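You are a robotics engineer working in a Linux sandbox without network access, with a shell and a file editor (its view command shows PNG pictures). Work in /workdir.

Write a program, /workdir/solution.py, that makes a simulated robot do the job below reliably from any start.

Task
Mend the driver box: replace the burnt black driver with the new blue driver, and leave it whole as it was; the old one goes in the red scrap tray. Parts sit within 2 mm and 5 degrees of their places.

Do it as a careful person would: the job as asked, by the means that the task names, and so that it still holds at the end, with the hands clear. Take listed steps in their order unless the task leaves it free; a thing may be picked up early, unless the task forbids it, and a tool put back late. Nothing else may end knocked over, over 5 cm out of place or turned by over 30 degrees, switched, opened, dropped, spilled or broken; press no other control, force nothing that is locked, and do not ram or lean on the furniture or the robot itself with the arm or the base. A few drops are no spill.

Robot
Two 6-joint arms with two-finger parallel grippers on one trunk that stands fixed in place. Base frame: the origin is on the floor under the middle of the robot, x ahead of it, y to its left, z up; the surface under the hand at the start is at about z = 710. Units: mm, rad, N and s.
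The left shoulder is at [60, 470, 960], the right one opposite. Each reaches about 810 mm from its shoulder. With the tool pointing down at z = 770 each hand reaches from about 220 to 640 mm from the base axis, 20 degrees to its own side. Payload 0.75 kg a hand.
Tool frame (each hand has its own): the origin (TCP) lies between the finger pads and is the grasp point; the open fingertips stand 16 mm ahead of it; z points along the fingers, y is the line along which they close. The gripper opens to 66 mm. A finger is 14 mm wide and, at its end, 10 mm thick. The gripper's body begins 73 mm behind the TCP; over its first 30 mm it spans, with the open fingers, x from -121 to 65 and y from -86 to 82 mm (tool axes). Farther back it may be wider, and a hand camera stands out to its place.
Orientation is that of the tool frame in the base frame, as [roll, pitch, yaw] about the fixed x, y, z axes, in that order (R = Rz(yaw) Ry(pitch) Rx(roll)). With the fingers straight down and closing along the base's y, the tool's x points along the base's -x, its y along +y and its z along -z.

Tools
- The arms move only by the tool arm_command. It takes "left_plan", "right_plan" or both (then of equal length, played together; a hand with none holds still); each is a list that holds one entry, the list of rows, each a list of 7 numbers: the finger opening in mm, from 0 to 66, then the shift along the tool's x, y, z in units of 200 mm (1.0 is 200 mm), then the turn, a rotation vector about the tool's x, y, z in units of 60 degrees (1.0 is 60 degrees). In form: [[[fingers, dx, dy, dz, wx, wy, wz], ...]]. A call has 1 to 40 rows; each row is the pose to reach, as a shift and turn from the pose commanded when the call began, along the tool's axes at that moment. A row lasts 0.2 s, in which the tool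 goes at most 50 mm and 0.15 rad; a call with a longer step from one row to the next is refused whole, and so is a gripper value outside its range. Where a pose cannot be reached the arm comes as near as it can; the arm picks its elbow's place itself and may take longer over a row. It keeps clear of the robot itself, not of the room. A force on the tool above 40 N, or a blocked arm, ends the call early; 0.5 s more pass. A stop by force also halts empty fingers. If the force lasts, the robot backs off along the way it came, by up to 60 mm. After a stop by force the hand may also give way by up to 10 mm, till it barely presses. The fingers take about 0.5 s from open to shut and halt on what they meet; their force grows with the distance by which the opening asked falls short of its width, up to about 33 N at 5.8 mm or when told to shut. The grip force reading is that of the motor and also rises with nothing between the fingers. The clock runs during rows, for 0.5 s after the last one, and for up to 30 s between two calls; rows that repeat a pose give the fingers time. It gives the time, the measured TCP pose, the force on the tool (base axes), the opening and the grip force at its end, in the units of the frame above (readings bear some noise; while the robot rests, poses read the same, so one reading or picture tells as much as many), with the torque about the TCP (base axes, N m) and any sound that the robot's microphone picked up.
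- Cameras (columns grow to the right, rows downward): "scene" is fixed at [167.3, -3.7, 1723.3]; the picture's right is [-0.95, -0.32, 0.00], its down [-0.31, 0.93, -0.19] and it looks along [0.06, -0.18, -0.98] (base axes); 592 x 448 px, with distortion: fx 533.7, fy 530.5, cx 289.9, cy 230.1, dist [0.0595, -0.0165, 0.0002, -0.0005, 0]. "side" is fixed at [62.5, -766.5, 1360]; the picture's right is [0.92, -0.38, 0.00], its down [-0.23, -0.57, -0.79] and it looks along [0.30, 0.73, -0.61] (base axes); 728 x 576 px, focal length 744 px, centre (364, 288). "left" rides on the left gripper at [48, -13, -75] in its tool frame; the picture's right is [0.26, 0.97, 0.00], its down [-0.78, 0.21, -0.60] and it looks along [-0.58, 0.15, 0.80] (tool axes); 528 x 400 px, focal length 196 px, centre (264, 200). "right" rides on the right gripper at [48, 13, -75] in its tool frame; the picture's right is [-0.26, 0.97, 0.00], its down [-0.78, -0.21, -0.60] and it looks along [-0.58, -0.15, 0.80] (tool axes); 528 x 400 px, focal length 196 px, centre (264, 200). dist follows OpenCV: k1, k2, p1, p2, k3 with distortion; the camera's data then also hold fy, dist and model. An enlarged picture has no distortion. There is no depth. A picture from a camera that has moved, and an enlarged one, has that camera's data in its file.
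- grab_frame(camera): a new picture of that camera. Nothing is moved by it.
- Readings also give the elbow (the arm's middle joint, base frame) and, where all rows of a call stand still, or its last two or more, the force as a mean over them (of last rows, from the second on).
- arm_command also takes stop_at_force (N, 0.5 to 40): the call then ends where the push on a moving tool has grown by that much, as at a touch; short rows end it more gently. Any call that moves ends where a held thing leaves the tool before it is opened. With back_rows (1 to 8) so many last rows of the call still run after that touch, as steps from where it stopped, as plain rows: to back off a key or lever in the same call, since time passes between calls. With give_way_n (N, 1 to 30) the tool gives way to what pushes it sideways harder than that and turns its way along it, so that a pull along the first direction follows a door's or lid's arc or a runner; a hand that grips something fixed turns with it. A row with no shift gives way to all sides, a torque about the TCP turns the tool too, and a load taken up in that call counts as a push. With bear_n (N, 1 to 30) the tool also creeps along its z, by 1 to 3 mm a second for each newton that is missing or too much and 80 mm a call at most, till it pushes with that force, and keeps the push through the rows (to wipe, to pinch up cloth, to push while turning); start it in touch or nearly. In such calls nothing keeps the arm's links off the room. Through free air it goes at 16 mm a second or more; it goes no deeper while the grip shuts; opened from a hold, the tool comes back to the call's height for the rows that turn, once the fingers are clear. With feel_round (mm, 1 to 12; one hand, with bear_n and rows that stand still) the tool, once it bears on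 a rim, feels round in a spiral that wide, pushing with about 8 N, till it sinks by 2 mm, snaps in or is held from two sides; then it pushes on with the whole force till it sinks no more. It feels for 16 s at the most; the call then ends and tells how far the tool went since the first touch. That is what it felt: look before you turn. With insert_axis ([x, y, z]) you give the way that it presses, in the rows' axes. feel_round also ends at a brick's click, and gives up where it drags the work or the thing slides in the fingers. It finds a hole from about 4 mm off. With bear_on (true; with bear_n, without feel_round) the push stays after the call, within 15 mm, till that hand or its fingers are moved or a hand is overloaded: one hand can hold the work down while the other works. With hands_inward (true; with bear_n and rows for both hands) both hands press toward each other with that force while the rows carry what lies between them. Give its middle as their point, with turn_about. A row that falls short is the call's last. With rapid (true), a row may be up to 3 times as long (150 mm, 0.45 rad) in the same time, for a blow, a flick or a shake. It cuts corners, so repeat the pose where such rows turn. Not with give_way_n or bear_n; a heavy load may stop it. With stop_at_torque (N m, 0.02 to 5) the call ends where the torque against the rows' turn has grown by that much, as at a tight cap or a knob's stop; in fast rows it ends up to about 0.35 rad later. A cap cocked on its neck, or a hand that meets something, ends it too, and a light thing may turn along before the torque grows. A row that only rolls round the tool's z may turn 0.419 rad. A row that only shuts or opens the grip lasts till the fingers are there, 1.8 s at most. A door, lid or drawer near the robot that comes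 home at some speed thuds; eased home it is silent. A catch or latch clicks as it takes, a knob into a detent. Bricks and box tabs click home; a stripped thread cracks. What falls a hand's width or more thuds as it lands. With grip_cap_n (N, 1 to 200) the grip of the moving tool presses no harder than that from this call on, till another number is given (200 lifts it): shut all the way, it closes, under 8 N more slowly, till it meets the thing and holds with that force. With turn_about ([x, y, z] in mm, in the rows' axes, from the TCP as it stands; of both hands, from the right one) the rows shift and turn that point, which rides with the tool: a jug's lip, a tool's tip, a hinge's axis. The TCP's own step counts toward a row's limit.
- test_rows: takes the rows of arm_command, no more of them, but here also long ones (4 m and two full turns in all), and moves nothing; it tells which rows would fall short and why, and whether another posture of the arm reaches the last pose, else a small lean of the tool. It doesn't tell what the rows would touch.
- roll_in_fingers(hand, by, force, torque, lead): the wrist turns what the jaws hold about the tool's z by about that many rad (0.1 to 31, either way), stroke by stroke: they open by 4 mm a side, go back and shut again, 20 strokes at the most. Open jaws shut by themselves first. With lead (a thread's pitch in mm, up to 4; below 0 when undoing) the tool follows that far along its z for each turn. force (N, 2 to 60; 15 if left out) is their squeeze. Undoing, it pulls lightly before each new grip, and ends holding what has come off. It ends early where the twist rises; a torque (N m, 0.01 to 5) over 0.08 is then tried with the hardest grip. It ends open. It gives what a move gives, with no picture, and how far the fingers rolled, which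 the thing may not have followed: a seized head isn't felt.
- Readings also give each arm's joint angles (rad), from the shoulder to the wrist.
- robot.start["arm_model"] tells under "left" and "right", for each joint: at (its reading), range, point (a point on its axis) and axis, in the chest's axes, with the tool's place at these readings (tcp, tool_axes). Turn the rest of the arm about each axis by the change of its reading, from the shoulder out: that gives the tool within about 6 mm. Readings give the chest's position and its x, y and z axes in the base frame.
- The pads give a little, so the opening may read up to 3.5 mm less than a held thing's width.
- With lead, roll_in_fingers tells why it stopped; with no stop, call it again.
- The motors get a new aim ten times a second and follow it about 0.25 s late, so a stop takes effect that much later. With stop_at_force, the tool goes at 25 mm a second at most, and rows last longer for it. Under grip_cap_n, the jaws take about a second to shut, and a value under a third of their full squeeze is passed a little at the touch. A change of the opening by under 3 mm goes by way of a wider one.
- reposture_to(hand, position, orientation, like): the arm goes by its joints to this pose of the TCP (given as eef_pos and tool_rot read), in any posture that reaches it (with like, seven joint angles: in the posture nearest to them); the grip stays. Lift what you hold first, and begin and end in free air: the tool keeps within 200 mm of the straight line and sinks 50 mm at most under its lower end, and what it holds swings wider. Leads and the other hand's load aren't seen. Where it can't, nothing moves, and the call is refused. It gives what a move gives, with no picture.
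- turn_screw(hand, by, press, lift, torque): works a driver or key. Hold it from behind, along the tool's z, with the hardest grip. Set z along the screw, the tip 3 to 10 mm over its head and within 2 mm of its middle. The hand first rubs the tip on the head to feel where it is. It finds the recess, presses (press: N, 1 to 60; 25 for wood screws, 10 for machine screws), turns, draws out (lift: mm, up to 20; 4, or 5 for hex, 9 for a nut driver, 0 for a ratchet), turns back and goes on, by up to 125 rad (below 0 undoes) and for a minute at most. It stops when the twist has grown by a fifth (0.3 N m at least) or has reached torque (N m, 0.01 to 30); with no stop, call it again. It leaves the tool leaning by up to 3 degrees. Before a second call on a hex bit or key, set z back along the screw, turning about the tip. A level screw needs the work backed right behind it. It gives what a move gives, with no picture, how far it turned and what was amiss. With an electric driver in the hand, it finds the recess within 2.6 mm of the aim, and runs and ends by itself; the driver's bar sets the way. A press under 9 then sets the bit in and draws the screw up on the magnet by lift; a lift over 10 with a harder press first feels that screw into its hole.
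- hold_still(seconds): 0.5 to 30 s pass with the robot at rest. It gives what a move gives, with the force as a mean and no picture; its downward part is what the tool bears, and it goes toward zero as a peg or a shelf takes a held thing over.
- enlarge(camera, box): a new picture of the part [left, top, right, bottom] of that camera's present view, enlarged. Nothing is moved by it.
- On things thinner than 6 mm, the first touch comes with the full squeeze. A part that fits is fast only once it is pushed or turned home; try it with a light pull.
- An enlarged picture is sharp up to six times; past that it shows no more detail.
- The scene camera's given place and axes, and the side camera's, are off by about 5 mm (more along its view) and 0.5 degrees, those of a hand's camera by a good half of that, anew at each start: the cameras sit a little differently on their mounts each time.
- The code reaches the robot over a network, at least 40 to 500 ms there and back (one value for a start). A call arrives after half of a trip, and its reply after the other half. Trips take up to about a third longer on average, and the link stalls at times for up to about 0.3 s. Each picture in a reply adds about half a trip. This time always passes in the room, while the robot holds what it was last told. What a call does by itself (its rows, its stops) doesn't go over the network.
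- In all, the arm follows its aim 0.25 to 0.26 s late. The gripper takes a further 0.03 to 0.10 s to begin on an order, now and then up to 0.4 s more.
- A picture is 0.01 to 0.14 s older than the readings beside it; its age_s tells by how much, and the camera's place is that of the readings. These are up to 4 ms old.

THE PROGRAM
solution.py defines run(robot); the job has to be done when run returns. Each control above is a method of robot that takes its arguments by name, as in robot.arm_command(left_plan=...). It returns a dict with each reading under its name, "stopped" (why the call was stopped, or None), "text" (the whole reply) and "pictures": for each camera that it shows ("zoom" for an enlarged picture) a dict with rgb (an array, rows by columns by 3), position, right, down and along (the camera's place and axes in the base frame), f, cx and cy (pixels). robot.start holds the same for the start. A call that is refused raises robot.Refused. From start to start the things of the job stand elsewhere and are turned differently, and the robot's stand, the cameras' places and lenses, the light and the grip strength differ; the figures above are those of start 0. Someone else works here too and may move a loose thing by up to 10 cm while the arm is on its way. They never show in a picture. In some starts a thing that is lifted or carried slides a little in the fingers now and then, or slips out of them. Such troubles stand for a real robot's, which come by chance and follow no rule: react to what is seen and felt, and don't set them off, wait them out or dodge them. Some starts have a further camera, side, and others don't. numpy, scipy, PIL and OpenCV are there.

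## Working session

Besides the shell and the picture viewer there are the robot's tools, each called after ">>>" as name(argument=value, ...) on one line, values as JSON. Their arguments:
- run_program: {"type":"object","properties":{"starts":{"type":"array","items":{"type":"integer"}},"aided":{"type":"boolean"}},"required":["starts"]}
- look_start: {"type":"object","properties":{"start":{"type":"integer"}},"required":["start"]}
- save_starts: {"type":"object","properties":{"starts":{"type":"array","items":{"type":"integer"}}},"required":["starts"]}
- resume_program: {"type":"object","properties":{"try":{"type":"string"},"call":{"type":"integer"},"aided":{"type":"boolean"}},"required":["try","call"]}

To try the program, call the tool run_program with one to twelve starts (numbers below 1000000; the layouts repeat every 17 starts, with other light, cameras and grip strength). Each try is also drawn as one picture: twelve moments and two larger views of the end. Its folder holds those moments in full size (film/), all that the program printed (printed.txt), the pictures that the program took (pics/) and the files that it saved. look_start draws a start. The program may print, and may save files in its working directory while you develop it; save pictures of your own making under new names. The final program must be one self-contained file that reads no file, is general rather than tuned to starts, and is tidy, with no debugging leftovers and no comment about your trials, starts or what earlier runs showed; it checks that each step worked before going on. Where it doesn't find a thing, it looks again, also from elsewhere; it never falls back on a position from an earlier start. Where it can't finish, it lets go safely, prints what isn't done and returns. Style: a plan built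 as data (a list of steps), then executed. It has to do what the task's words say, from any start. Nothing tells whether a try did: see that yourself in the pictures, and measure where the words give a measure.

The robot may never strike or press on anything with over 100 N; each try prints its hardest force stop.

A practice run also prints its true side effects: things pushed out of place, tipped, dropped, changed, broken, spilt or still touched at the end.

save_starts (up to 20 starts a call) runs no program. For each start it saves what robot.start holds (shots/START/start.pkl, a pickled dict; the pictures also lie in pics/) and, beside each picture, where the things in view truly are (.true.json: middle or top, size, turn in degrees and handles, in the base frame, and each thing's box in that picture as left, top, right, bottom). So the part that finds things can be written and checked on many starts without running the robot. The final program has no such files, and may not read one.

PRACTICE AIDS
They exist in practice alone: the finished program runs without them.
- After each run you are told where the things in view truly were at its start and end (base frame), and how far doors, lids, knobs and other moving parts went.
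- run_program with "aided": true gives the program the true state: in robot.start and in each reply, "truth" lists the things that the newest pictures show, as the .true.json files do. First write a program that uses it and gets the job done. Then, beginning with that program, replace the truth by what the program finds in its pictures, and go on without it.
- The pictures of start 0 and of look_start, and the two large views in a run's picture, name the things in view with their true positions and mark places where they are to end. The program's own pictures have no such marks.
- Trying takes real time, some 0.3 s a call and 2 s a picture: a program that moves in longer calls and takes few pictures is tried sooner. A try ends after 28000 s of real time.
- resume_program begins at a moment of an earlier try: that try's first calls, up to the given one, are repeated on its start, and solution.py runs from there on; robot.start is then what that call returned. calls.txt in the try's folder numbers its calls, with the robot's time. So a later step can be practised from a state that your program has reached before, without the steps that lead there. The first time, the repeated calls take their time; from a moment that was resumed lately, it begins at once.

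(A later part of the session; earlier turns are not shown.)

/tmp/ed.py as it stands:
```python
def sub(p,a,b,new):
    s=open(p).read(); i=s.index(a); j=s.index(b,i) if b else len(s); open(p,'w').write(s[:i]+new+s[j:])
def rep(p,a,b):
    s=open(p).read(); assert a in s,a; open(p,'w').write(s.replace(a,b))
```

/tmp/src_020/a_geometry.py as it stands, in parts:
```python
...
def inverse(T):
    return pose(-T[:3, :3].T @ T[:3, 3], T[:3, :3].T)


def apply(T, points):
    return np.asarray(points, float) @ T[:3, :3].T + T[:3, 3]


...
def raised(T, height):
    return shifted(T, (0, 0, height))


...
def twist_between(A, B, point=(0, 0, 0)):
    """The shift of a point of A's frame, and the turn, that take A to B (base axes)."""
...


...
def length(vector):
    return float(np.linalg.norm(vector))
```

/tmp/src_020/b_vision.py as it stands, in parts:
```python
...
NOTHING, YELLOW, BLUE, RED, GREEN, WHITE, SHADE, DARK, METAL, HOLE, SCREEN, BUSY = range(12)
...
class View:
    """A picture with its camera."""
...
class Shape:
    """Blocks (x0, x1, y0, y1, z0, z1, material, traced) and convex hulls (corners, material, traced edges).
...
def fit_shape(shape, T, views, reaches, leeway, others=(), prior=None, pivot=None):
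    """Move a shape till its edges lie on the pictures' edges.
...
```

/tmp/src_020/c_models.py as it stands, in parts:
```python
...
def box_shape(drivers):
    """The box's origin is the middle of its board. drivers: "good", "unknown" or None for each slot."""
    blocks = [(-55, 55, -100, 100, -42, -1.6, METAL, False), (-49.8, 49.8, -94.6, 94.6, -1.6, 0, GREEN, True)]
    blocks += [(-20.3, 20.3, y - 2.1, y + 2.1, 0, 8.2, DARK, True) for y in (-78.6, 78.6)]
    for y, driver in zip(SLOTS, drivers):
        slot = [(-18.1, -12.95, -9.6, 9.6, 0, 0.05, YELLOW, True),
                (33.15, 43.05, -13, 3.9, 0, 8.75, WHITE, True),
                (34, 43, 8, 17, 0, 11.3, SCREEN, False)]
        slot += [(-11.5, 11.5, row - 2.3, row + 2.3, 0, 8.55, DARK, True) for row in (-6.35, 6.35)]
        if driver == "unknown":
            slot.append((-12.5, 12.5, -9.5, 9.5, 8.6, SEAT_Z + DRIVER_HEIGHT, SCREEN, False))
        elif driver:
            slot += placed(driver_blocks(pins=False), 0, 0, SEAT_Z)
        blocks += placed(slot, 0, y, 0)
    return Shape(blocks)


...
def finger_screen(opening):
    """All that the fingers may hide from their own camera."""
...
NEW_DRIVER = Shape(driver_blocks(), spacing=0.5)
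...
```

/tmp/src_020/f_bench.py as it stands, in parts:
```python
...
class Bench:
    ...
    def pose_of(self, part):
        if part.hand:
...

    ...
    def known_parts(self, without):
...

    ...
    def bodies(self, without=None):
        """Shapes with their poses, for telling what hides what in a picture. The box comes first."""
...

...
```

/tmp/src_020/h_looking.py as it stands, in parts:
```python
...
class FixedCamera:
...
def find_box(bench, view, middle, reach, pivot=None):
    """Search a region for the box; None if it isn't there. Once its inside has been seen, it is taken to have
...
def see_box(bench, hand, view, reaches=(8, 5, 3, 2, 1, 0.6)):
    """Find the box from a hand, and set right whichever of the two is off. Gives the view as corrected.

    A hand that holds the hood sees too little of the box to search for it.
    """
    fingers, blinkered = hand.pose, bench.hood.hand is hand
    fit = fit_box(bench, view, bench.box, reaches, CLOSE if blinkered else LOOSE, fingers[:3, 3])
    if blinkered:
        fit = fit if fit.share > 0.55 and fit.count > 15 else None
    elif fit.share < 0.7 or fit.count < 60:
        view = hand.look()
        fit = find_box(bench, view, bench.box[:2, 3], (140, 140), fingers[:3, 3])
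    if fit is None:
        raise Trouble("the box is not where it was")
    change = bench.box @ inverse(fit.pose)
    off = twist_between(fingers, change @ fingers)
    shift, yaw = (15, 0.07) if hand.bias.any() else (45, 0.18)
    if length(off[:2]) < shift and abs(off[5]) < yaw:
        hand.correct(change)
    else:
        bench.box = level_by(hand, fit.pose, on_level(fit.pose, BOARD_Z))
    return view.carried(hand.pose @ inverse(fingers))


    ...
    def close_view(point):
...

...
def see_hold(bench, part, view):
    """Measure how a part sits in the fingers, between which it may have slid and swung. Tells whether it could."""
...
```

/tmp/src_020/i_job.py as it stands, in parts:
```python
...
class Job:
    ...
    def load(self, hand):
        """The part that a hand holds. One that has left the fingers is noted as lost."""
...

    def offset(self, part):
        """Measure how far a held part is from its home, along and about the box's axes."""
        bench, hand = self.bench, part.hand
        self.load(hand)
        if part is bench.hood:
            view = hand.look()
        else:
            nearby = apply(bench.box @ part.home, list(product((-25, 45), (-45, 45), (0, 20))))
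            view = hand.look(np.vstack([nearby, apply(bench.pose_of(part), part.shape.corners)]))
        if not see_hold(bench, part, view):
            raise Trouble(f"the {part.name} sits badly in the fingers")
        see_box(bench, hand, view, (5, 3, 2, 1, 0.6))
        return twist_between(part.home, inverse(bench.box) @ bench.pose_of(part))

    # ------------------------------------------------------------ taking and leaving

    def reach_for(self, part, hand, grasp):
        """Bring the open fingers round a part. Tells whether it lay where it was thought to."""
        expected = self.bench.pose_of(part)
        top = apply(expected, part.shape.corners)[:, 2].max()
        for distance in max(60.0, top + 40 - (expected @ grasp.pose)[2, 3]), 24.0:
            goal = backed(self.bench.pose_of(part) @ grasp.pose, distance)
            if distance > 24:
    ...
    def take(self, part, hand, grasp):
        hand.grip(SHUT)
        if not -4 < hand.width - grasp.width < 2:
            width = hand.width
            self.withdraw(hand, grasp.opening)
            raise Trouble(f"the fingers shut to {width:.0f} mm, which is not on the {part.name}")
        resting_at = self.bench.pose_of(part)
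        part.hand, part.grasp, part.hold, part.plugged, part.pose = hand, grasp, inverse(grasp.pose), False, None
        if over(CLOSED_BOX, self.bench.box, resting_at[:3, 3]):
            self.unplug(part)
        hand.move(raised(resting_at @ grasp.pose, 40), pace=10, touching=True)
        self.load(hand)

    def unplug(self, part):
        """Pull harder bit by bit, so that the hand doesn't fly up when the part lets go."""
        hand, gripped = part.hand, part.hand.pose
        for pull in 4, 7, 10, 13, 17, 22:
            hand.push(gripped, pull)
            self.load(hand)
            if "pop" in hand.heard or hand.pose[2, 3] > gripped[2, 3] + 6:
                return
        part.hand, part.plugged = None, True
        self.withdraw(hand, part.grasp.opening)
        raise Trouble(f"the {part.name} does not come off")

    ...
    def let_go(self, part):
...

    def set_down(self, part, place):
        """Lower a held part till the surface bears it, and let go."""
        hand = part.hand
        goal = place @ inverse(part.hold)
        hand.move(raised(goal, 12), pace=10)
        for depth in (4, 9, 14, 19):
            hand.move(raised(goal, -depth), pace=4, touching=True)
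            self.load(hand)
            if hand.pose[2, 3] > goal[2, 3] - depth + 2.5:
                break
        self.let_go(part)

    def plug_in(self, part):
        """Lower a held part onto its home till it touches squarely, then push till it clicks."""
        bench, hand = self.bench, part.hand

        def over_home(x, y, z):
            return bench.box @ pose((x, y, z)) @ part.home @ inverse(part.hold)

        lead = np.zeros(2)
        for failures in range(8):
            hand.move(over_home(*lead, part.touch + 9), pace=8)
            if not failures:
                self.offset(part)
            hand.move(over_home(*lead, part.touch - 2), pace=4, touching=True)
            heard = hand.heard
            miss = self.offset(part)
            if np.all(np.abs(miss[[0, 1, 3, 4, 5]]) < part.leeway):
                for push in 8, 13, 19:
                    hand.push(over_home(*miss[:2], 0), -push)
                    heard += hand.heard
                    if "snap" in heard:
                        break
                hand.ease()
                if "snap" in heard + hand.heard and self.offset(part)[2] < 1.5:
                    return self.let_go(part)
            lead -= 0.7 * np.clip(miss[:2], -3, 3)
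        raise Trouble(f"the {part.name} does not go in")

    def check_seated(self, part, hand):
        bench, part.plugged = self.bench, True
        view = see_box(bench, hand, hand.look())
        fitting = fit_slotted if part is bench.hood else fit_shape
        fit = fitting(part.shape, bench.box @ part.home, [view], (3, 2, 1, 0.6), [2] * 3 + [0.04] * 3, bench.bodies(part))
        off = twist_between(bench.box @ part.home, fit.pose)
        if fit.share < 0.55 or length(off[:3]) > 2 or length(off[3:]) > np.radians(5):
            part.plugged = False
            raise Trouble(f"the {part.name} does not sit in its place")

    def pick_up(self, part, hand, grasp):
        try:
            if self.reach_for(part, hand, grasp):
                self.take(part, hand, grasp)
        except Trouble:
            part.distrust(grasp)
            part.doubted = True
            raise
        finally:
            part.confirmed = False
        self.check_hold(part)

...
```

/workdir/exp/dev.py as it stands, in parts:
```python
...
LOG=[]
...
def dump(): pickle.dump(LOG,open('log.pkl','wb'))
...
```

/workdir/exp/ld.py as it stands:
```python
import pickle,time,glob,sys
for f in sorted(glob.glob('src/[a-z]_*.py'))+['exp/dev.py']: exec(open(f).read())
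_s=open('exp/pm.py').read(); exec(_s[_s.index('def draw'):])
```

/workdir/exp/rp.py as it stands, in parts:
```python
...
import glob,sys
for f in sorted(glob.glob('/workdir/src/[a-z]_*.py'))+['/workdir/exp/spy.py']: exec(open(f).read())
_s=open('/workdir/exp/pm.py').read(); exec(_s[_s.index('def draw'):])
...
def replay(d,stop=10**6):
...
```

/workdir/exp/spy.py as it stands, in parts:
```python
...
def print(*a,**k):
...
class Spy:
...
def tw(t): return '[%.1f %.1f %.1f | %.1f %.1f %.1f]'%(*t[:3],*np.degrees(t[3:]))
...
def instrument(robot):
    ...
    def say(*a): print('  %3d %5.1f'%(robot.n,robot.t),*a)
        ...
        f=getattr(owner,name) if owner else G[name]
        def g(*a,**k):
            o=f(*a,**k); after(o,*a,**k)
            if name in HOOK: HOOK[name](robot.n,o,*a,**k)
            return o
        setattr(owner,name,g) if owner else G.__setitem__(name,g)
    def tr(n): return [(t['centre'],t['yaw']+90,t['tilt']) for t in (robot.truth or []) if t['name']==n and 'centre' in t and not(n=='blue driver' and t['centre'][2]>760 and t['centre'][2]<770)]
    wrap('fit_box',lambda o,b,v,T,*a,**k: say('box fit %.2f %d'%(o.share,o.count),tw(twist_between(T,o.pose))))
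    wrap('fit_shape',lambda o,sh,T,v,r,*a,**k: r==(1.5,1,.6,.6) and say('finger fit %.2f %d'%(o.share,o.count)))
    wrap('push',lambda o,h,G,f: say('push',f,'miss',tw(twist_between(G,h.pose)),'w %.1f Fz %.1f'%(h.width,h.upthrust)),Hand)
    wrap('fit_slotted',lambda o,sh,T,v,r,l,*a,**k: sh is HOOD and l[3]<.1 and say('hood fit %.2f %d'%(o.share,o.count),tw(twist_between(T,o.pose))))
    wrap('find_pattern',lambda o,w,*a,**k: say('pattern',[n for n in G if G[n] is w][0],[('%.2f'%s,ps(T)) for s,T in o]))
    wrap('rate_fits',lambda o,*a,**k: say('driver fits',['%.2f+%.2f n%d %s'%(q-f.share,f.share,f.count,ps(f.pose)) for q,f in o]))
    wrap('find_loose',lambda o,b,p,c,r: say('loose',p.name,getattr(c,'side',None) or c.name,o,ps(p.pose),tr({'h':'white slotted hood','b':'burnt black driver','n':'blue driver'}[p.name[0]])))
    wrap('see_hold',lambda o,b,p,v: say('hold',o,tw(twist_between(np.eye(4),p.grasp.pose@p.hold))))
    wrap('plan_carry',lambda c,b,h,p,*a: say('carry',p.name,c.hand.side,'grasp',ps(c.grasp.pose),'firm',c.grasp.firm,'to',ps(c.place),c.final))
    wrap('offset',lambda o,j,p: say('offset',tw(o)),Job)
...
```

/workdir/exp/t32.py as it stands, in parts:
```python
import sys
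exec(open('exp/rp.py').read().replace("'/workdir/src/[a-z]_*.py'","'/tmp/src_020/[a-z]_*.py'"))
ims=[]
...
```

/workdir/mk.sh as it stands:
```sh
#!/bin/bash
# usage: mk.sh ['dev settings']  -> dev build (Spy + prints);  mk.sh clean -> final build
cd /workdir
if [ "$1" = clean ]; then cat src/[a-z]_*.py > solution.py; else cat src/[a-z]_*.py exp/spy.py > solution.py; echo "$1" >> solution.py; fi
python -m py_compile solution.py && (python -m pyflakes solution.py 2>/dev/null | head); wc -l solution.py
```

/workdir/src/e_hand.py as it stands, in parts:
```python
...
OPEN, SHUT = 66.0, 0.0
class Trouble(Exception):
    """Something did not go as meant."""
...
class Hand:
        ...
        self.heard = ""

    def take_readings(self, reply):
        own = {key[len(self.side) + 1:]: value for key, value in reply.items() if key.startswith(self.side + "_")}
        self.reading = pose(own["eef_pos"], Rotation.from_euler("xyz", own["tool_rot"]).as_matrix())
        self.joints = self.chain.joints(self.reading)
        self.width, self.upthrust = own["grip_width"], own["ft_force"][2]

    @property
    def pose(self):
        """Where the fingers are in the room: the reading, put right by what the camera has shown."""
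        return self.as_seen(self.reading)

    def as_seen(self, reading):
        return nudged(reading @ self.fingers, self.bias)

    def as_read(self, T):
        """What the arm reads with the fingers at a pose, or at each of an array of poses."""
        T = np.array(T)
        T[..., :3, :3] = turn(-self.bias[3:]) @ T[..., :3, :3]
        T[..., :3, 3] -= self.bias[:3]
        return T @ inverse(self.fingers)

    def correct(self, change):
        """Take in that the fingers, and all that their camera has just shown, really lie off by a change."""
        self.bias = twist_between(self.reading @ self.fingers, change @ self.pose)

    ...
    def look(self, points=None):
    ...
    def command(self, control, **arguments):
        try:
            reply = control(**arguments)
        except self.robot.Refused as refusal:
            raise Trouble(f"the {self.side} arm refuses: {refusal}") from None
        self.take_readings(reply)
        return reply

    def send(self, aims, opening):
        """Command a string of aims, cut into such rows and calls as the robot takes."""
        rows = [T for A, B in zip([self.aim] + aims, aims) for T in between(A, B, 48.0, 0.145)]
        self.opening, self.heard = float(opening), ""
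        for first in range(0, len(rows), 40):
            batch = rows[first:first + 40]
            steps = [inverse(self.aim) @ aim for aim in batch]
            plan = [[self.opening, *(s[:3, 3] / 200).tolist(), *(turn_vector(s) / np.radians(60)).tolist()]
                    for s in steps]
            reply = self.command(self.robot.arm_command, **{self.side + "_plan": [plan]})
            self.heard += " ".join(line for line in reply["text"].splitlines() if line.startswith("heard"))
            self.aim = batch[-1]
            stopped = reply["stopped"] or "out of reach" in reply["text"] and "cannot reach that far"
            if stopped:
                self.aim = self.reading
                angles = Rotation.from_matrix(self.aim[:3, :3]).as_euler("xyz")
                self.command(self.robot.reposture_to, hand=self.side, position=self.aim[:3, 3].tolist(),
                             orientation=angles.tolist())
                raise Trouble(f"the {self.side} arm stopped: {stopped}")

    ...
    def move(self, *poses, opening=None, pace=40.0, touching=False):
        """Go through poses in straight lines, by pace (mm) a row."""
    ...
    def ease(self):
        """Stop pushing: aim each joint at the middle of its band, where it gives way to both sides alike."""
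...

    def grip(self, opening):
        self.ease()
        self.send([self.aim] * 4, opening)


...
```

View /tmp/m.png

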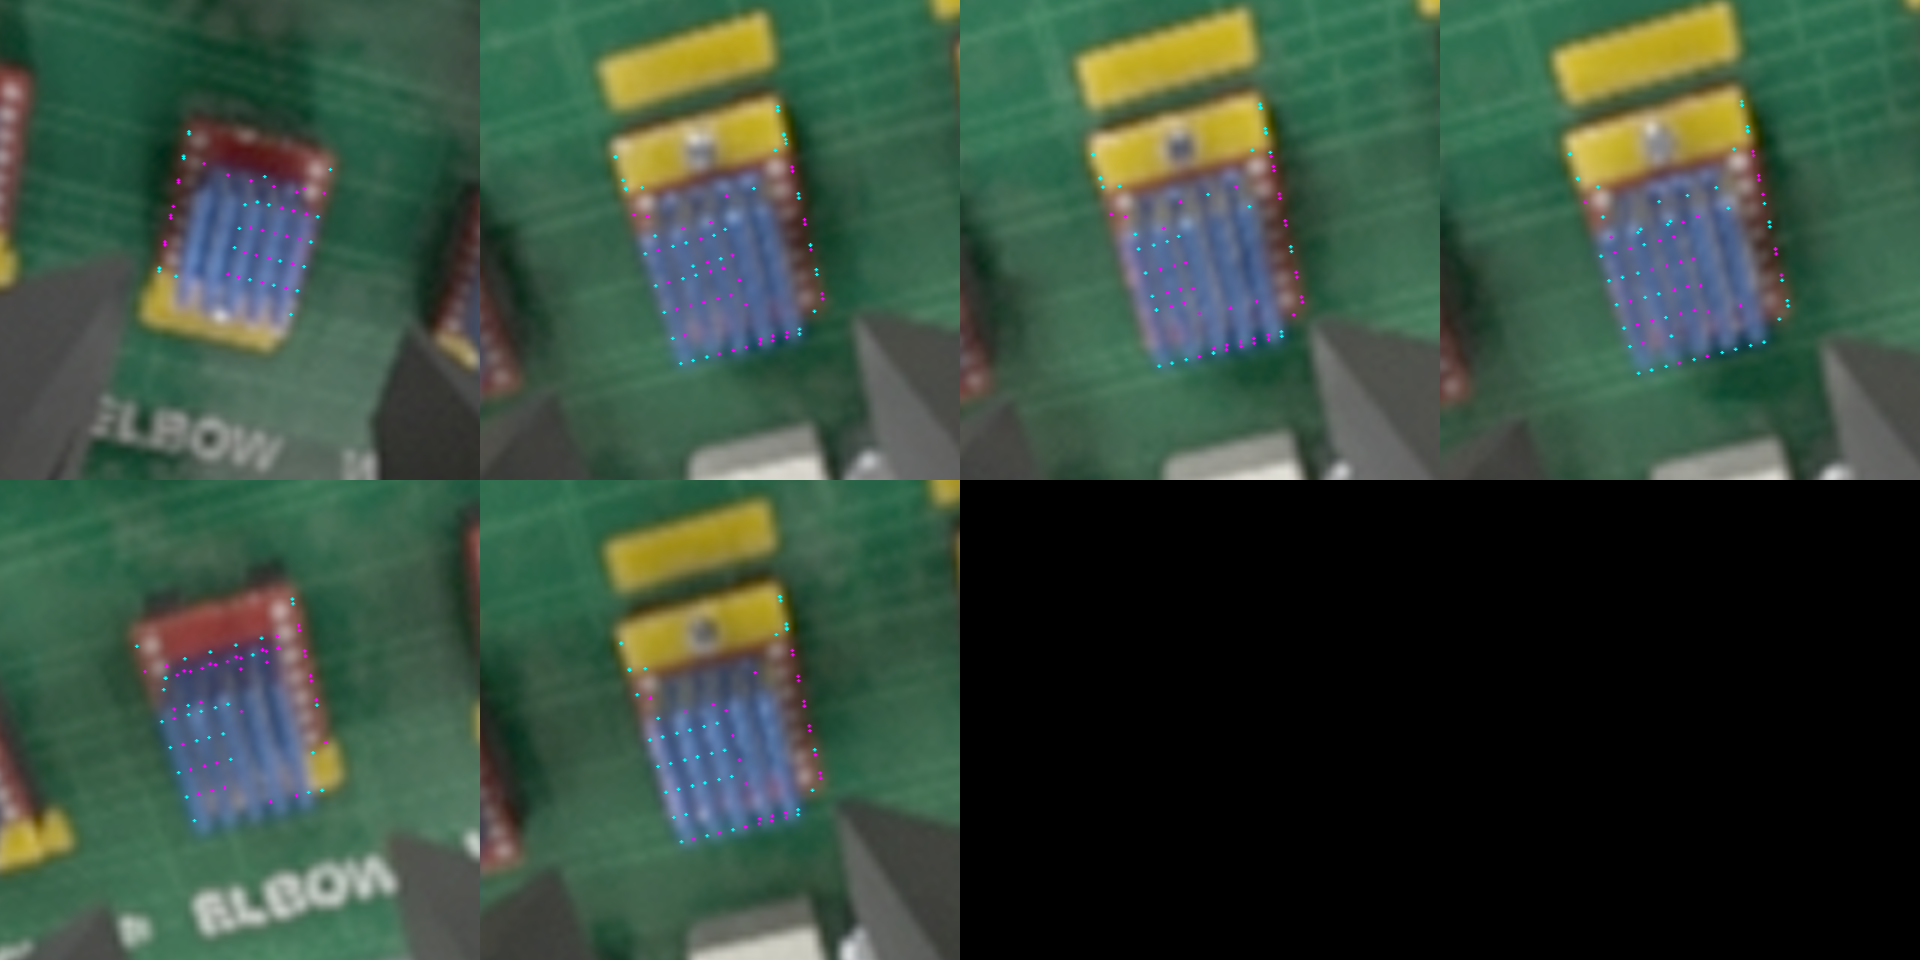

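```bash
cd /workdir; cat > exp/t33.py <<'E'
import sys
exec(open('exp/rp.py').read().replace("'/workdir/src/[a-z]_*.py'","'/tmp/src_020/[a-z]_*.py'"))
D=[]
def h(n,o,b,v,T,*a,**k):
    if not b.hood.plugged and not b.hood.hand and o.share>.65 and 'unknown' not in b.slots:
        D.append(dict(rgb=v.rgb.astype(np.uint8),eye=v.eye,axes=v.axes,focal=v.focal,centre=v.centre,T=o.pose,slots=b.slots,fing=v.screens[0][1] if v.screens else None,w=[x for x in b.parts if x.hand],n=n,
          parts=[(p.name,T) for p,T in b.known_parts(None) if p is not b.hood])); D[-1]['w']=len(D[-1]['w'])
HOOK['fit_box']=h
import io,contextlib
f=io.StringIO()
with contextlib.redirect_stdout(f): replay('runs/'+sys.argv[1],int(sys.argv[2]))
pickle.dump(D,open('/tmp/box%s.pkl'%sys.argv[1][-3:],'wb')); builtins.print(len(D))
E
python exp/t33.py 020_start106 110 & python exp/t33.py 020_start104 110; wait; python exp/t33.py 020_start105 100 & python exp/t33.py 020_start102 110; wait
cat > exp/t34.py <<'E'
exec(open('exp/ld.py').read())
np.set_printoptions(precision=2,suppress=True,linewidth=200)
D=[d for f in sorted(glob.glob('/tmp/box1*.pkl')) for d in pickle.load(open(f,'rb')) if not d['w']]
V=[]
for d in D:
    v=View(dict(rgb=d['rgb'],position=d['eye'],right=d['axes'][0],down=d['axes'][1],along=d['axes'][2],f=d['focal'][0],cx=d['centre'][0],cy=d['centre'][1]))
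    v.screens=[(finger_screen(30),d['fing'])]; V.append((v,d['T']))
print(len(V))
def score(x,y0,y1,z):
    sh=Shape([(-x,x,*sorted((s*y0,s*y1)),0,z,DARK,True) for s in(-1,1)]+[(-49.8,49.8,-94.6,94.6,-1.6,0,GREEN,False)])
    a=n=0
    for v,T in V:
        f=fit_shape(sh,T,[v],(.6,),[1e-5]*6,[(Shape(box_shape(('good',)*4).blocks[4:]),T)] if 0 else ()); a+=f.count; n+=f.count/max(f.share,1e-6) if f.count else 0
    return a/max(n,1)
p=[20.3,76.5,80.7,8.2]; print(score(*p))
for it in range(2):
  for k,steps in ((2,(-.5,0,.5,1,1.5,2)),(1,(-1,-.5,0,.5)),(3,(-.6,-.3,0,.3,.6)),(0,(-.6,-.3,0,.3))):
    r=[score(*[v+s*(i==k) for i,v in enumerate(p)]) for s in steps]; print(k,np.array(r)); p[k]+=steps[int(np.argmax(r))]
print(p)
E
python exp/t34.py
```

```text
12
14
7
19
35Traceback (most recent call last):
  File "/workdir/exp/t34.py", line 15, in <module>
    p=[20.3,76.5,80.7,8.2]; print(score(*p))
                                  ~~~~~^^^^
  File "/workdir/exp/t34.py", line 13, in score
    f=fit_shape(sh,T,[v],(.6,),[1e-5]*6,[(Shape(box_shape(('good',)*4).blocks[4:]),T)] if 0 else ()); a+=f.count; n+=f.count/max(f.share,1e-6) if f.count else 0
  File "<string>", line 314, in fit_shape
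  File "<string>", line 314, in <genexpr>
  File "<string>", line 217, in visible_edges
  File "<string>", line 192, in cast_all
  File "<string>", line 149, in cast
  File "<string>", line 37, in inverse
TypeError: 'NoneType' object is not subscriptable
```

```bash
cd /workdir; sed -i "s/v.screens=\[(finger_screen(30),d\['fing'\])\];/v.screens=[(finger_screen(30),d['fing'])] if d['fing'] is not None else [];/" exp/t34.py; python exp/t34.py
```

```text
35
0.7031578947368421
2 [0.53 0.7  0.78 0.63 0.48 0.39]
1 [0.68 0.76 0.78 0.7 ]
3 [0.76 0.78 0.78 0.75 0.69]
0 [0.75 0.79 0.78 0.78]
2 [0.71 0.79 0.64 0.49 0.39 0.4 ]
1 [0.69 0.77 0.79 0.7 ]
3 [0.75 0.78 0.79 0.75 0.71]
0 [0.73 0.75 0.79 0.78]
[20.0, 76.5, 81.2, 8.2]
```

```bash
cd /workdir; python - <<'E'
import pickle,glob,collections
L=pickle.load(open('runs/020_start103/log.pkl','rb')); o=L[175][2]; print([k for k in o if not k.startswith(('left','right'))], o.get('heard'))
C=collections.Counter()
for f in glob.glob('runs/0*/log.pkl'):
    try: L=pickle.load(open(f,'rb'))
    except Exception: continue
    for e in L:
        if len(e)==3 and isinstance(e[2],dict) and 'text' in e[2]:
            for l in e[2]['text'].splitlines():
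                if l.startswith('heard'): C[(e[0],l,repr(e[2].get('heard')))]+=1
print(C)
E
```

```text
['stopped', 'text', 'time_s', 'chest position', 'chest axes', 'heard', 'truth', 'pictures'] snap
Counter({('arm_command', 'heard: pop', "'pop'"): 42, ('arm_command', 'heard: snap', "'snap'"): 19, ('arm_command', 'heard: thud', "'thud'"): 1})
```

```bash
cd /workdir; python - <<'E'
exec(open('exp/ed.py').read())
p='src/e_hand.py'
rep(p,'''        self.joints = self.chain.joints(self.reading)
''','')
rep(p,'''    @property
    def pose(self):''','''    @property
    def joints(self):
        return self.chain.joints(self.reading)

    @property
    def latched(self):
        """Whether, of the sounds of a catch, that of its taking was heard last."""
        return self.heard.rfind("snap") > self.heard.rfind("pop")

    @property
    def pose(self):''')
rep(p,'''        self.take_readings(reply)
        return reply''','''        self.take_readings(reply)
        self.heard += str(reply.get("heard", ""))
        return reply''')
rep(p,'self.opening, self.heard = float(opening), ""','self.opening = float(opening)')
sub(p,'            self.heard += " ".join','            self.aim = batch[-1]','')
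rep(p,'''    def grip(self, opening):
        self.ease()
''','''    def grip(self, opening):
''')
p='src/i_job.py'
sub(p,'    def offset(self, part):','    # ------------------------------------------------------------ taking','''    def close_view(self, part, hand):
        """A view of a part near its home, with enough of the box to tell where that is."""
        if part is self.bench.hood:
            return hand.look()
        nearby = apply(self.bench.box @ part.home, list(product((-25, 45), (-45, 45), (0, 20))))
        return hand.look(np.vstack([nearby, apply(self.bench.pose_of(part), part.shape.corners)]))

    def offset(self, part):
        """Measure how far a held part is from its home, along and about the box's axes."""
        bench, hand = self.bench, part.hand
        self.load(hand)
        view = self.close_view(part, hand)
        if not see_hold(bench, part, view):
            raise Trouble(f"the {part.name} sits badly in the fingers")
        see_box(bench, hand, view, (5, 3, 2, 1, 0.6))
        return twist_between(part.home, inverse(bench.box) @ bench.pose_of(part))

''')
rep(p,'''        hand.grip(SHUT)
''','''        hand.ease()
        hand.grip(SHUT)
''')
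rep(p,'''        hand, gripped = part.hand, part.hand.pose
''','''        hand, gripped = part.hand, part.hand.pose
        hand.heard = ""
''')
rep(p,'''        part.hand, part.plugged = None, True
''','''        part.hand, part.plugged = None, True
        hand.ease()
''')
rep(p,'''                break
        self.let_go(part)
''','''                break
        hand.ease()
        self.let_go(part)
''')
sub(p,'    def plug_in(self, part):','    def pick_up','''    def plug_in(self, part):
        """Lower a held part onto its home till it touches squarely, then push till it clicks. The catch is weak,
        so the hand keeps leaning on the part a little till the fingers are open."""
        bench, hand = self.bench, part.hand

        def over_home(x, y, z):
            return bench.box @ pose((x, y, z)) @ part.home @ inverse(part.hold)

        lead = np.zeros(2)
        for failures in range(8):
            hand.move(over_home(*lead, part.touch + 9), pace=8)
            if not failures:
                self.offset(part)
            hand.heard = ""
            hand.move(over_home(*lead, part.touch - 2), pace=4, touching=True)
            miss = self.offset(part)
            if np.all(np.abs(miss[[0, 1, 3, 4, 5]]) < part.leeway):
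                for push in 8, 13, 19:
                    hand.push(over_home(*miss[:2], 0), -push)
                    if hand.latched:
                        break
                hand.push(hand.pose, -0.5)
                if hand.latched:
                    return self.let_go(part)
            lead -= 0.7 * np.clip(miss[:2], -3, 3)
        raise Trouble(f"the {part.name} does not go in")

    def check_seated(self, part, hand):
        bench, part.plugged = self.bench, True
        view = see_box(bench, hand, self.close_view(part, hand))
        fitting = fit_slotted if part is bench.hood else fit_shape
        home = bench.box @ part.home
        fit = fitting(part.shape, home, [view], (3, 2, 1, 0.6), [2] * 3 + [0.04] * 3, bench.bodies(part))
        off = twist_between(home, fit.pose)
        if not hand.latched or fit.share < 0.5 or length(off[:3]) > 2 or length(off[3:]) > np.radians(5):
            part.plugged = False
            raise Trouble(f"the {part.name} is not fast in its place")

''')
p='src/h_looking.py'
rep(p,'''        view = hand.look()
        fit = find_box(bench, view, bench.box[:2, 3]''','''        fit = find_box(bench, hand.look(), bench.box[:2, 3]''')
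p='src/c_models.py'
rep(p,'[(-20.3, 20.3, y - 2.1, y + 2.1, 0, 8.2, DARK, True) for y in (-78.6, 78.6)]','[(-20.2, 20.2, y - 2.35, y + 2.35, 0, 8.2, DARK, True) for y in (-78.8, 78.8)]')
p='exp/spy.py'
rep(p,'''r==(1.5,1,.6,.6) and say('finger fit %.2f %d'%(o.share,o.count)))''','''r==(3,2,1,.6) and sh is NEW_DRIVER and say('seated fit %.2f %d'%(o.share,o.count),tw(twist_between(T,o.pose))))''')
E
grep -n "grip(" src/*.py; ./mk.sh
```

```text
src/e_hand.py:193:    def grip(self, opening):
src/i_job.py:137:        hand.grip(SHUT)
src/i_job.py:164:        hand.grip(opening)
src/i_job.py:344:                hand.grip(opening)
1998 solution.py
```

```bash
cd /workdir; python - <<'E'
exec(open('exp/ed.py').read())
rep('src/i_job.py','''                hand.grip(opening)
                hand.move(raised(hand.pose, 35)''','''                hand.ease()
                hand.grip(opening)
                hand.move(raised(hand.pose, 35)''')
E
./mk.sh
```

```text
1999 solution.py
```

>>> run_program(starts=[105,108,107,109,110,111], aided=true)

```text
start 105: the program ran to its end; ended at 356 s after 126 calls; force stops 0; side effects: none; picture: runs/021_start105/film.png
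truly, at the start (base frame, mm): blue driver middle [305.0, 97.0, 768.0], turned -90.0 degrees; blue driver middle [305.0, 59.0, 768.0], turned -90.0 degrees; blue driver middle [430.0, 165.0, 722.0], turned 66.0 degrees; blue driver middle [305.0, -17.0, 768.0], turned -90.0 degrees; white slotted hood middle [305.0, 40.0, 770.0], turned -90.0 degrees; burnt black driver middle [305.0, 21.0, 768.0], turned -90.0 degrees; red scrap tray top [255.0, -160.0, 714.0], turned -90.0 degrees; red scrap tray middle [255.0, -160.0, 722.0], turned -90.0 degrees; stepper driver box middle [305.0, 40.0, 736.0], turned -90.0 degrees; green spares tray middle [255.0, 230.0, 714.0], turned -90.0 degrees; leaflet middle [597.0, 36.0, 843.0], turned -83.0 degrees
truly, at the end (base frame, mm): blue driver middle [305.0, 97.0, 768.0], turned -90.0 degrees; blue driver middle [305.0, 59.0, 768.0], turned -90.0 degrees; blue driver middle [305.0, 21.0, 767.0], turned -90.0 degrees; blue driver middle [305.0, -17.0, 768.0], turned -90.0 degrees; white slotted hood middle [305.0, 40.0, 770.0], turned -90.0 degrees; burnt black driver middle [267.0, -156.0, 726.0], turned 83.0 degrees; red scrap tray top [255.0, -160.0, 714.0], turned -90.0 degrees; green spares tray middle [255.0, 230.0, 714.0], turned -90.0 degrees; red scrap tray middle [255.0, -160.0, 722.0], turned -90.0 degrees; stepper driver box middle [305.0, 40.0, 736.0], turned -90.0 degrees
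calls 126 pics 43 robot time 355.6 real 697 cpu 101

start 108: the program ran to its end; ended at 670 s after 240 calls; force stops 0; side effects: none; picture: runs/021_start108/film.png
truly, at the start (base frame, mm): blue driver middle [455.0, 97.0, 768.0], turned -90.0 degrees; blue driver middle [455.0, 59.0, 768.0], turned -90.0 degrees; blue driver middle [548.0, 242.0, 718.0], turned 2.0 degrees; blue driver middle [455.0, -17.0, 768.0], turned -90.0 degrees; white slotted hood middle [455.0, 40.0, 770.0], turned -90.0 degrees; burnt black driver middle [455.0, 21.0, 768.0], turned -90.0 degrees; red scrap tray top [405.0, -160.0, 714.0], turned -90.0 degrees; green spares tray middle [479.0, 246.0, 714.0], turned -70.0 degrees; stepper driver box middle [455.0, 40.0, 736.0], turned -90.0 degrees; red scrap tray middle [405.0, -160.0, 722.0], turned -90.0 degrees
truly, at the end (base frame, mm): blue driver middle [455.0, 97.0, 768.0], turned -90.0 degrees; blue driver middle [455.0, 59.0, 768.0], turned -90.0 degrees; blue driver middle [362.0, -60.0, 718.0], turned 116.0 degrees; blue driver middle [455.0, -17.0, 768.0], turned -90.0 degrees; white slotted hood middle [351.0, 179.0, 727.0], turned -120.0 degrees; burnt black driver middle [406.0, -159.0, 726.0], turned -121.0 degrees; red scrap tray top [405.0, -160.0, 714.0], turned -90.0 degrees; green spares tray middle [479.0, 246.0, 714.0], turned -70.0 degrees; red scrap tray middle [405.0, -160.0, 722.0], turned -90.0 degrees; stepper driver box middle [455.0, 40.0, 736.0], turned -90.0 degrees
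trouble: the left arm stopped: cannot reach that far
trouble: the left arm stopped: cannot reach that far
trouble: the left arm stopped: cannot reach that far
trouble: the fingers shut to 23 mm, which is not on the new driver
trouble: the fingers shut to 23 mm, which is not on the new driver
trouble: no hand can carry the new driver from where it is
trouble: no hand can carry the new driver from where it is
not done: plug the new driver in; put the hood back; move the hands clear
calls 240 pics 83 robot time 670.4 real 1062 cpu 197

start 107: the program ran to its end; ended at 359 s after 134 calls; force stops 0; side effects: none; picture: runs/021_start107/film.png
truly, at the start (base frame, mm): blue driver middle [405.0, -3.0, 768.0], turned -90.0 degrees; blue driver middle [405.0, -41.0, 768.0], turned -90.0 degrees; blue driver middle [448.0, 95.0, 722.0], turned 3.0 degrees; blue driver middle [405.0, -117.0, 768.0], turned -90.0 degrees; white slotted hood middle [405.0, -60.0, 770.0], turned -90.0 degrees; burnt black driver middle [405.0, -79.0, 768.0], turned -90.0 degrees; red scrap tray top [355.0, -260.0, 714.0], turned -90.0 degrees; green spares tray middle [355.0, 130.0, 714.0], turned -90.0 degrees; stepper driver box middle [405.0, -60.0, 736.0], turned -90.0 degrees; red scrap tray middle [355.0, -260.0, 722.0], turned -90.0 degrees; leaflet middle [710.0, -147.0, 843.0], turned -86.0 degrees
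truly, at the end (base frame, mm): blue driver middle [405.0, -3.0, 768.0], turned -90.0 degrees; blue driver middle [405.0, -41.0, 768.0], turned -90.0 degrees; blue driver middle [405.0, -79.0, 767.0], turned -90.0 degrees; blue driver middle [405.0, -117.0, 768.0], turned -90.0 degrees; white slotted hood middle [405.0, -60.0, 770.0], turned -90.0 degrees; burnt black driver middle [349.0, -258.0, 726.0], turned -90.0 degrees; red scrap tray top [355.0, -260.0, 714.0], turned -90.0 degrees; red scrap tray middle [355.0, -260.0, 722.0], turned -90.0 degrees; green spares tray middle [355.0, 130.0, 714.0], turned -90.0 degrees; stepper driver box middle [405.0, -60.0, 736.0], turned -90.0 degrees
calls 134 pics 44 robot time 358.3 real 657 cpu 96

start 109: the program ran to its end; ended at 327 s after 125 calls; force stops 0; side effects: none; picture: runs/021_start109/film.png
truly, at the start (base frame, mm): blue driver middle [405.0, -3.0, 768.0], turned -90.0 degrees; blue driver middle [405.0, -41.0, 768.0], turned -90.0 degrees; blue driver middle [491.0, -83.0, 722.0], turned 146.0 degrees; blue driver middle [405.0, -117.0, 768.0], turned -90.0 degrees; white slotted hood middle [405.0, -60.0, 770.0], turned -90.0 degrees; burnt black driver middle [405.0, -79.0, 768.0], turned -90.0 degrees; red scrap tray top [355.0, -260.0, 714.0], turned -90.0 degrees; green spares tray middle [355.0, 130.0, 714.0], turned -90.0 degrees; red scrap tray middle [355.0, -260.0, 722.0], turned -90.0 degrees; stepper driver box middle [405.0, -60.0, 736.0], turned -90.0 degrees; leaflet middle [631.0, -68.0, 843.0], turned -89.0 degrees
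truly, at the end (base frame, mm): blue driver middle [405.0, -3.0, 768.0], turned -90.0 degrees; blue driver middle [405.0, -41.0, 768.0], turned -90.0 degrees; blue driver middle [405.0, -79.0, 767.0], turned -90.0 degrees; blue driver middle [405.0, -117.0, 768.0], turned -90.0 degrees; white slotted hood middle [405.0, -60.0, 770.0], turned -90.0 degrees; burnt black driver middle [355.0, -256.0, 726.0], turned -89.0 degrees; red scrap tray top [355.0, -260.0, 714.0], turned -90.0 degrees; red scrap tray middle [355.0, -260.0, 722.0], turned -90.0 degrees; green spares tray middle [355.0, 130.0, 714.0], turned -90.0 degrees; stepper driver box middle [405.0, -60.0, 736.0], turned -90.0 degrees
calls 125 pics 46 robot time 326.9 real 664 cpu 117

start 110: the program ran to its end; ended at 277 s after 104 calls; force stops 0; side effects: none; picture: runs/021_start110/film.png
truly, at the start (base frame, mm): blue driver middle [455.0, -3.0, 768.0], turned -90.0 degrees; blue driver middle [455.0, -41.0, 768.0], turned -90.0 degrees; blue driver middle [563.0, -55.0, 722.0], turned -75.0 degrees; blue driver middle [455.0, -117.0, 768.0], turned -90.0 degrees; white slotted hood middle [455.0, -60.0, 770.0], turned -90.0 degrees; burnt black driver middle [455.0, -79.0, 768.0], turned -90.0 degrees; red scrap tray top [405.0, -260.0, 714.0], turned -90.0 degrees; red scrap tray middle [405.0, -260.0, 722.0], turned -90.0 degrees; green spares tray middle [405.0, 130.0, 714.0], turned -90.0 degrees; stepper driver box middle [455.0, -60.0, 736.0], turned -90.0 degrees; leaflet middle [767.0, -89.0, 843.0], turned -94.0 degrees
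truly, at the end (base frame, mm): blue driver middle [455.0, -3.0, 768.0], turned -90.0 degrees; blue driver middle [455.0, -41.0, 768.0], turned -90.0 degrees; blue driver middle [455.0, -79.0, 767.0], turned -90.0 degrees; blue driver middle [455.0, -117.0, 768.0], turned -90.0 degrees; white slotted hood middle [455.0, -60.0, 770.0], turned -90.0 degrees; burnt black driver middle [409.0, -255.0, 726.0], turned -91.0 degrees; red scrap tray top [405.0, -260.0, 714.0], turned -90.0 degrees; red scrap tray middle [405.0, -260.0, 722.0], turned -90.0 degrees; green spares tray middle [405.0, 130.0, 714.0], turned -90.0 degrees; stepper driver box middle [455.0, -60.0, 736.0], turned -90.0 degrees
calls 104 pics 38 robot time 276.7 real 559 cpu 88

start 111: the program ran to its end; ended at 350 s after 133 calls; force stops 0; side effects: none; picture: runs/021_start111/film.png
truly, at the start (base frame, mm): blue driver middle [455.0, -3.0, 768.0], turned -90.0 degrees; blue driver middle [455.0, -41.0, 768.0], turned -90.0 degrees; blue driver middle [496.0, 109.0, 726.0], turned -106.0 degrees; blue driver middle [455.0, -117.0, 768.0], turned -90.0 degrees; white slotted hood middle [455.0, -60.0, 770.0], turned -90.0 degrees; burnt black driver middle [455.0, -79.0, 768.0], turned -90.0 degrees; red scrap tray top [405.0, -260.0, 714.0], turned -90.0 degrees; red scrap tray middle [405.0, -260.0, 722.0], turned -90.0 degrees; stepper driver box middle [455.0, -60.0, 736.0], turned -90.0 degrees; green spares tray middle [477.0, 137.0, 714.0], turned -84.0 degrees
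truly, at the end (base frame, mm): blue driver middle [455.0, -3.0, 768.0], turned -90.0 degrees; blue driver middle [455.0, -41.0, 768.0], turned -90.0 degrees; blue driver middle [455.0, -79.0, 767.0], turned -90.0 degrees; blue driver middle [455.0, -117.0, 768.0], turned -90.0 degrees; white slotted hood middle [455.0, -60.0, 770.0], turned -90.0 degrees; burnt black driver middle [402.0, -263.0, 726.0], turned -92.0 degrees; red scrap tray top [405.0, -260.0, 714.0], turned -90.0 degrees; red scrap tray middle [405.0, -260.0, 722.0], turned -90.0 degrees; green spares tray middle [477.0, 137.0, 714.0], turned -84.0 degrees; stepper driver box middle [455.0, -60.0, 736.0], turned -90.0 degrees
calls 133 pics 45 robot time 349.4 real 681 cpu 103
```

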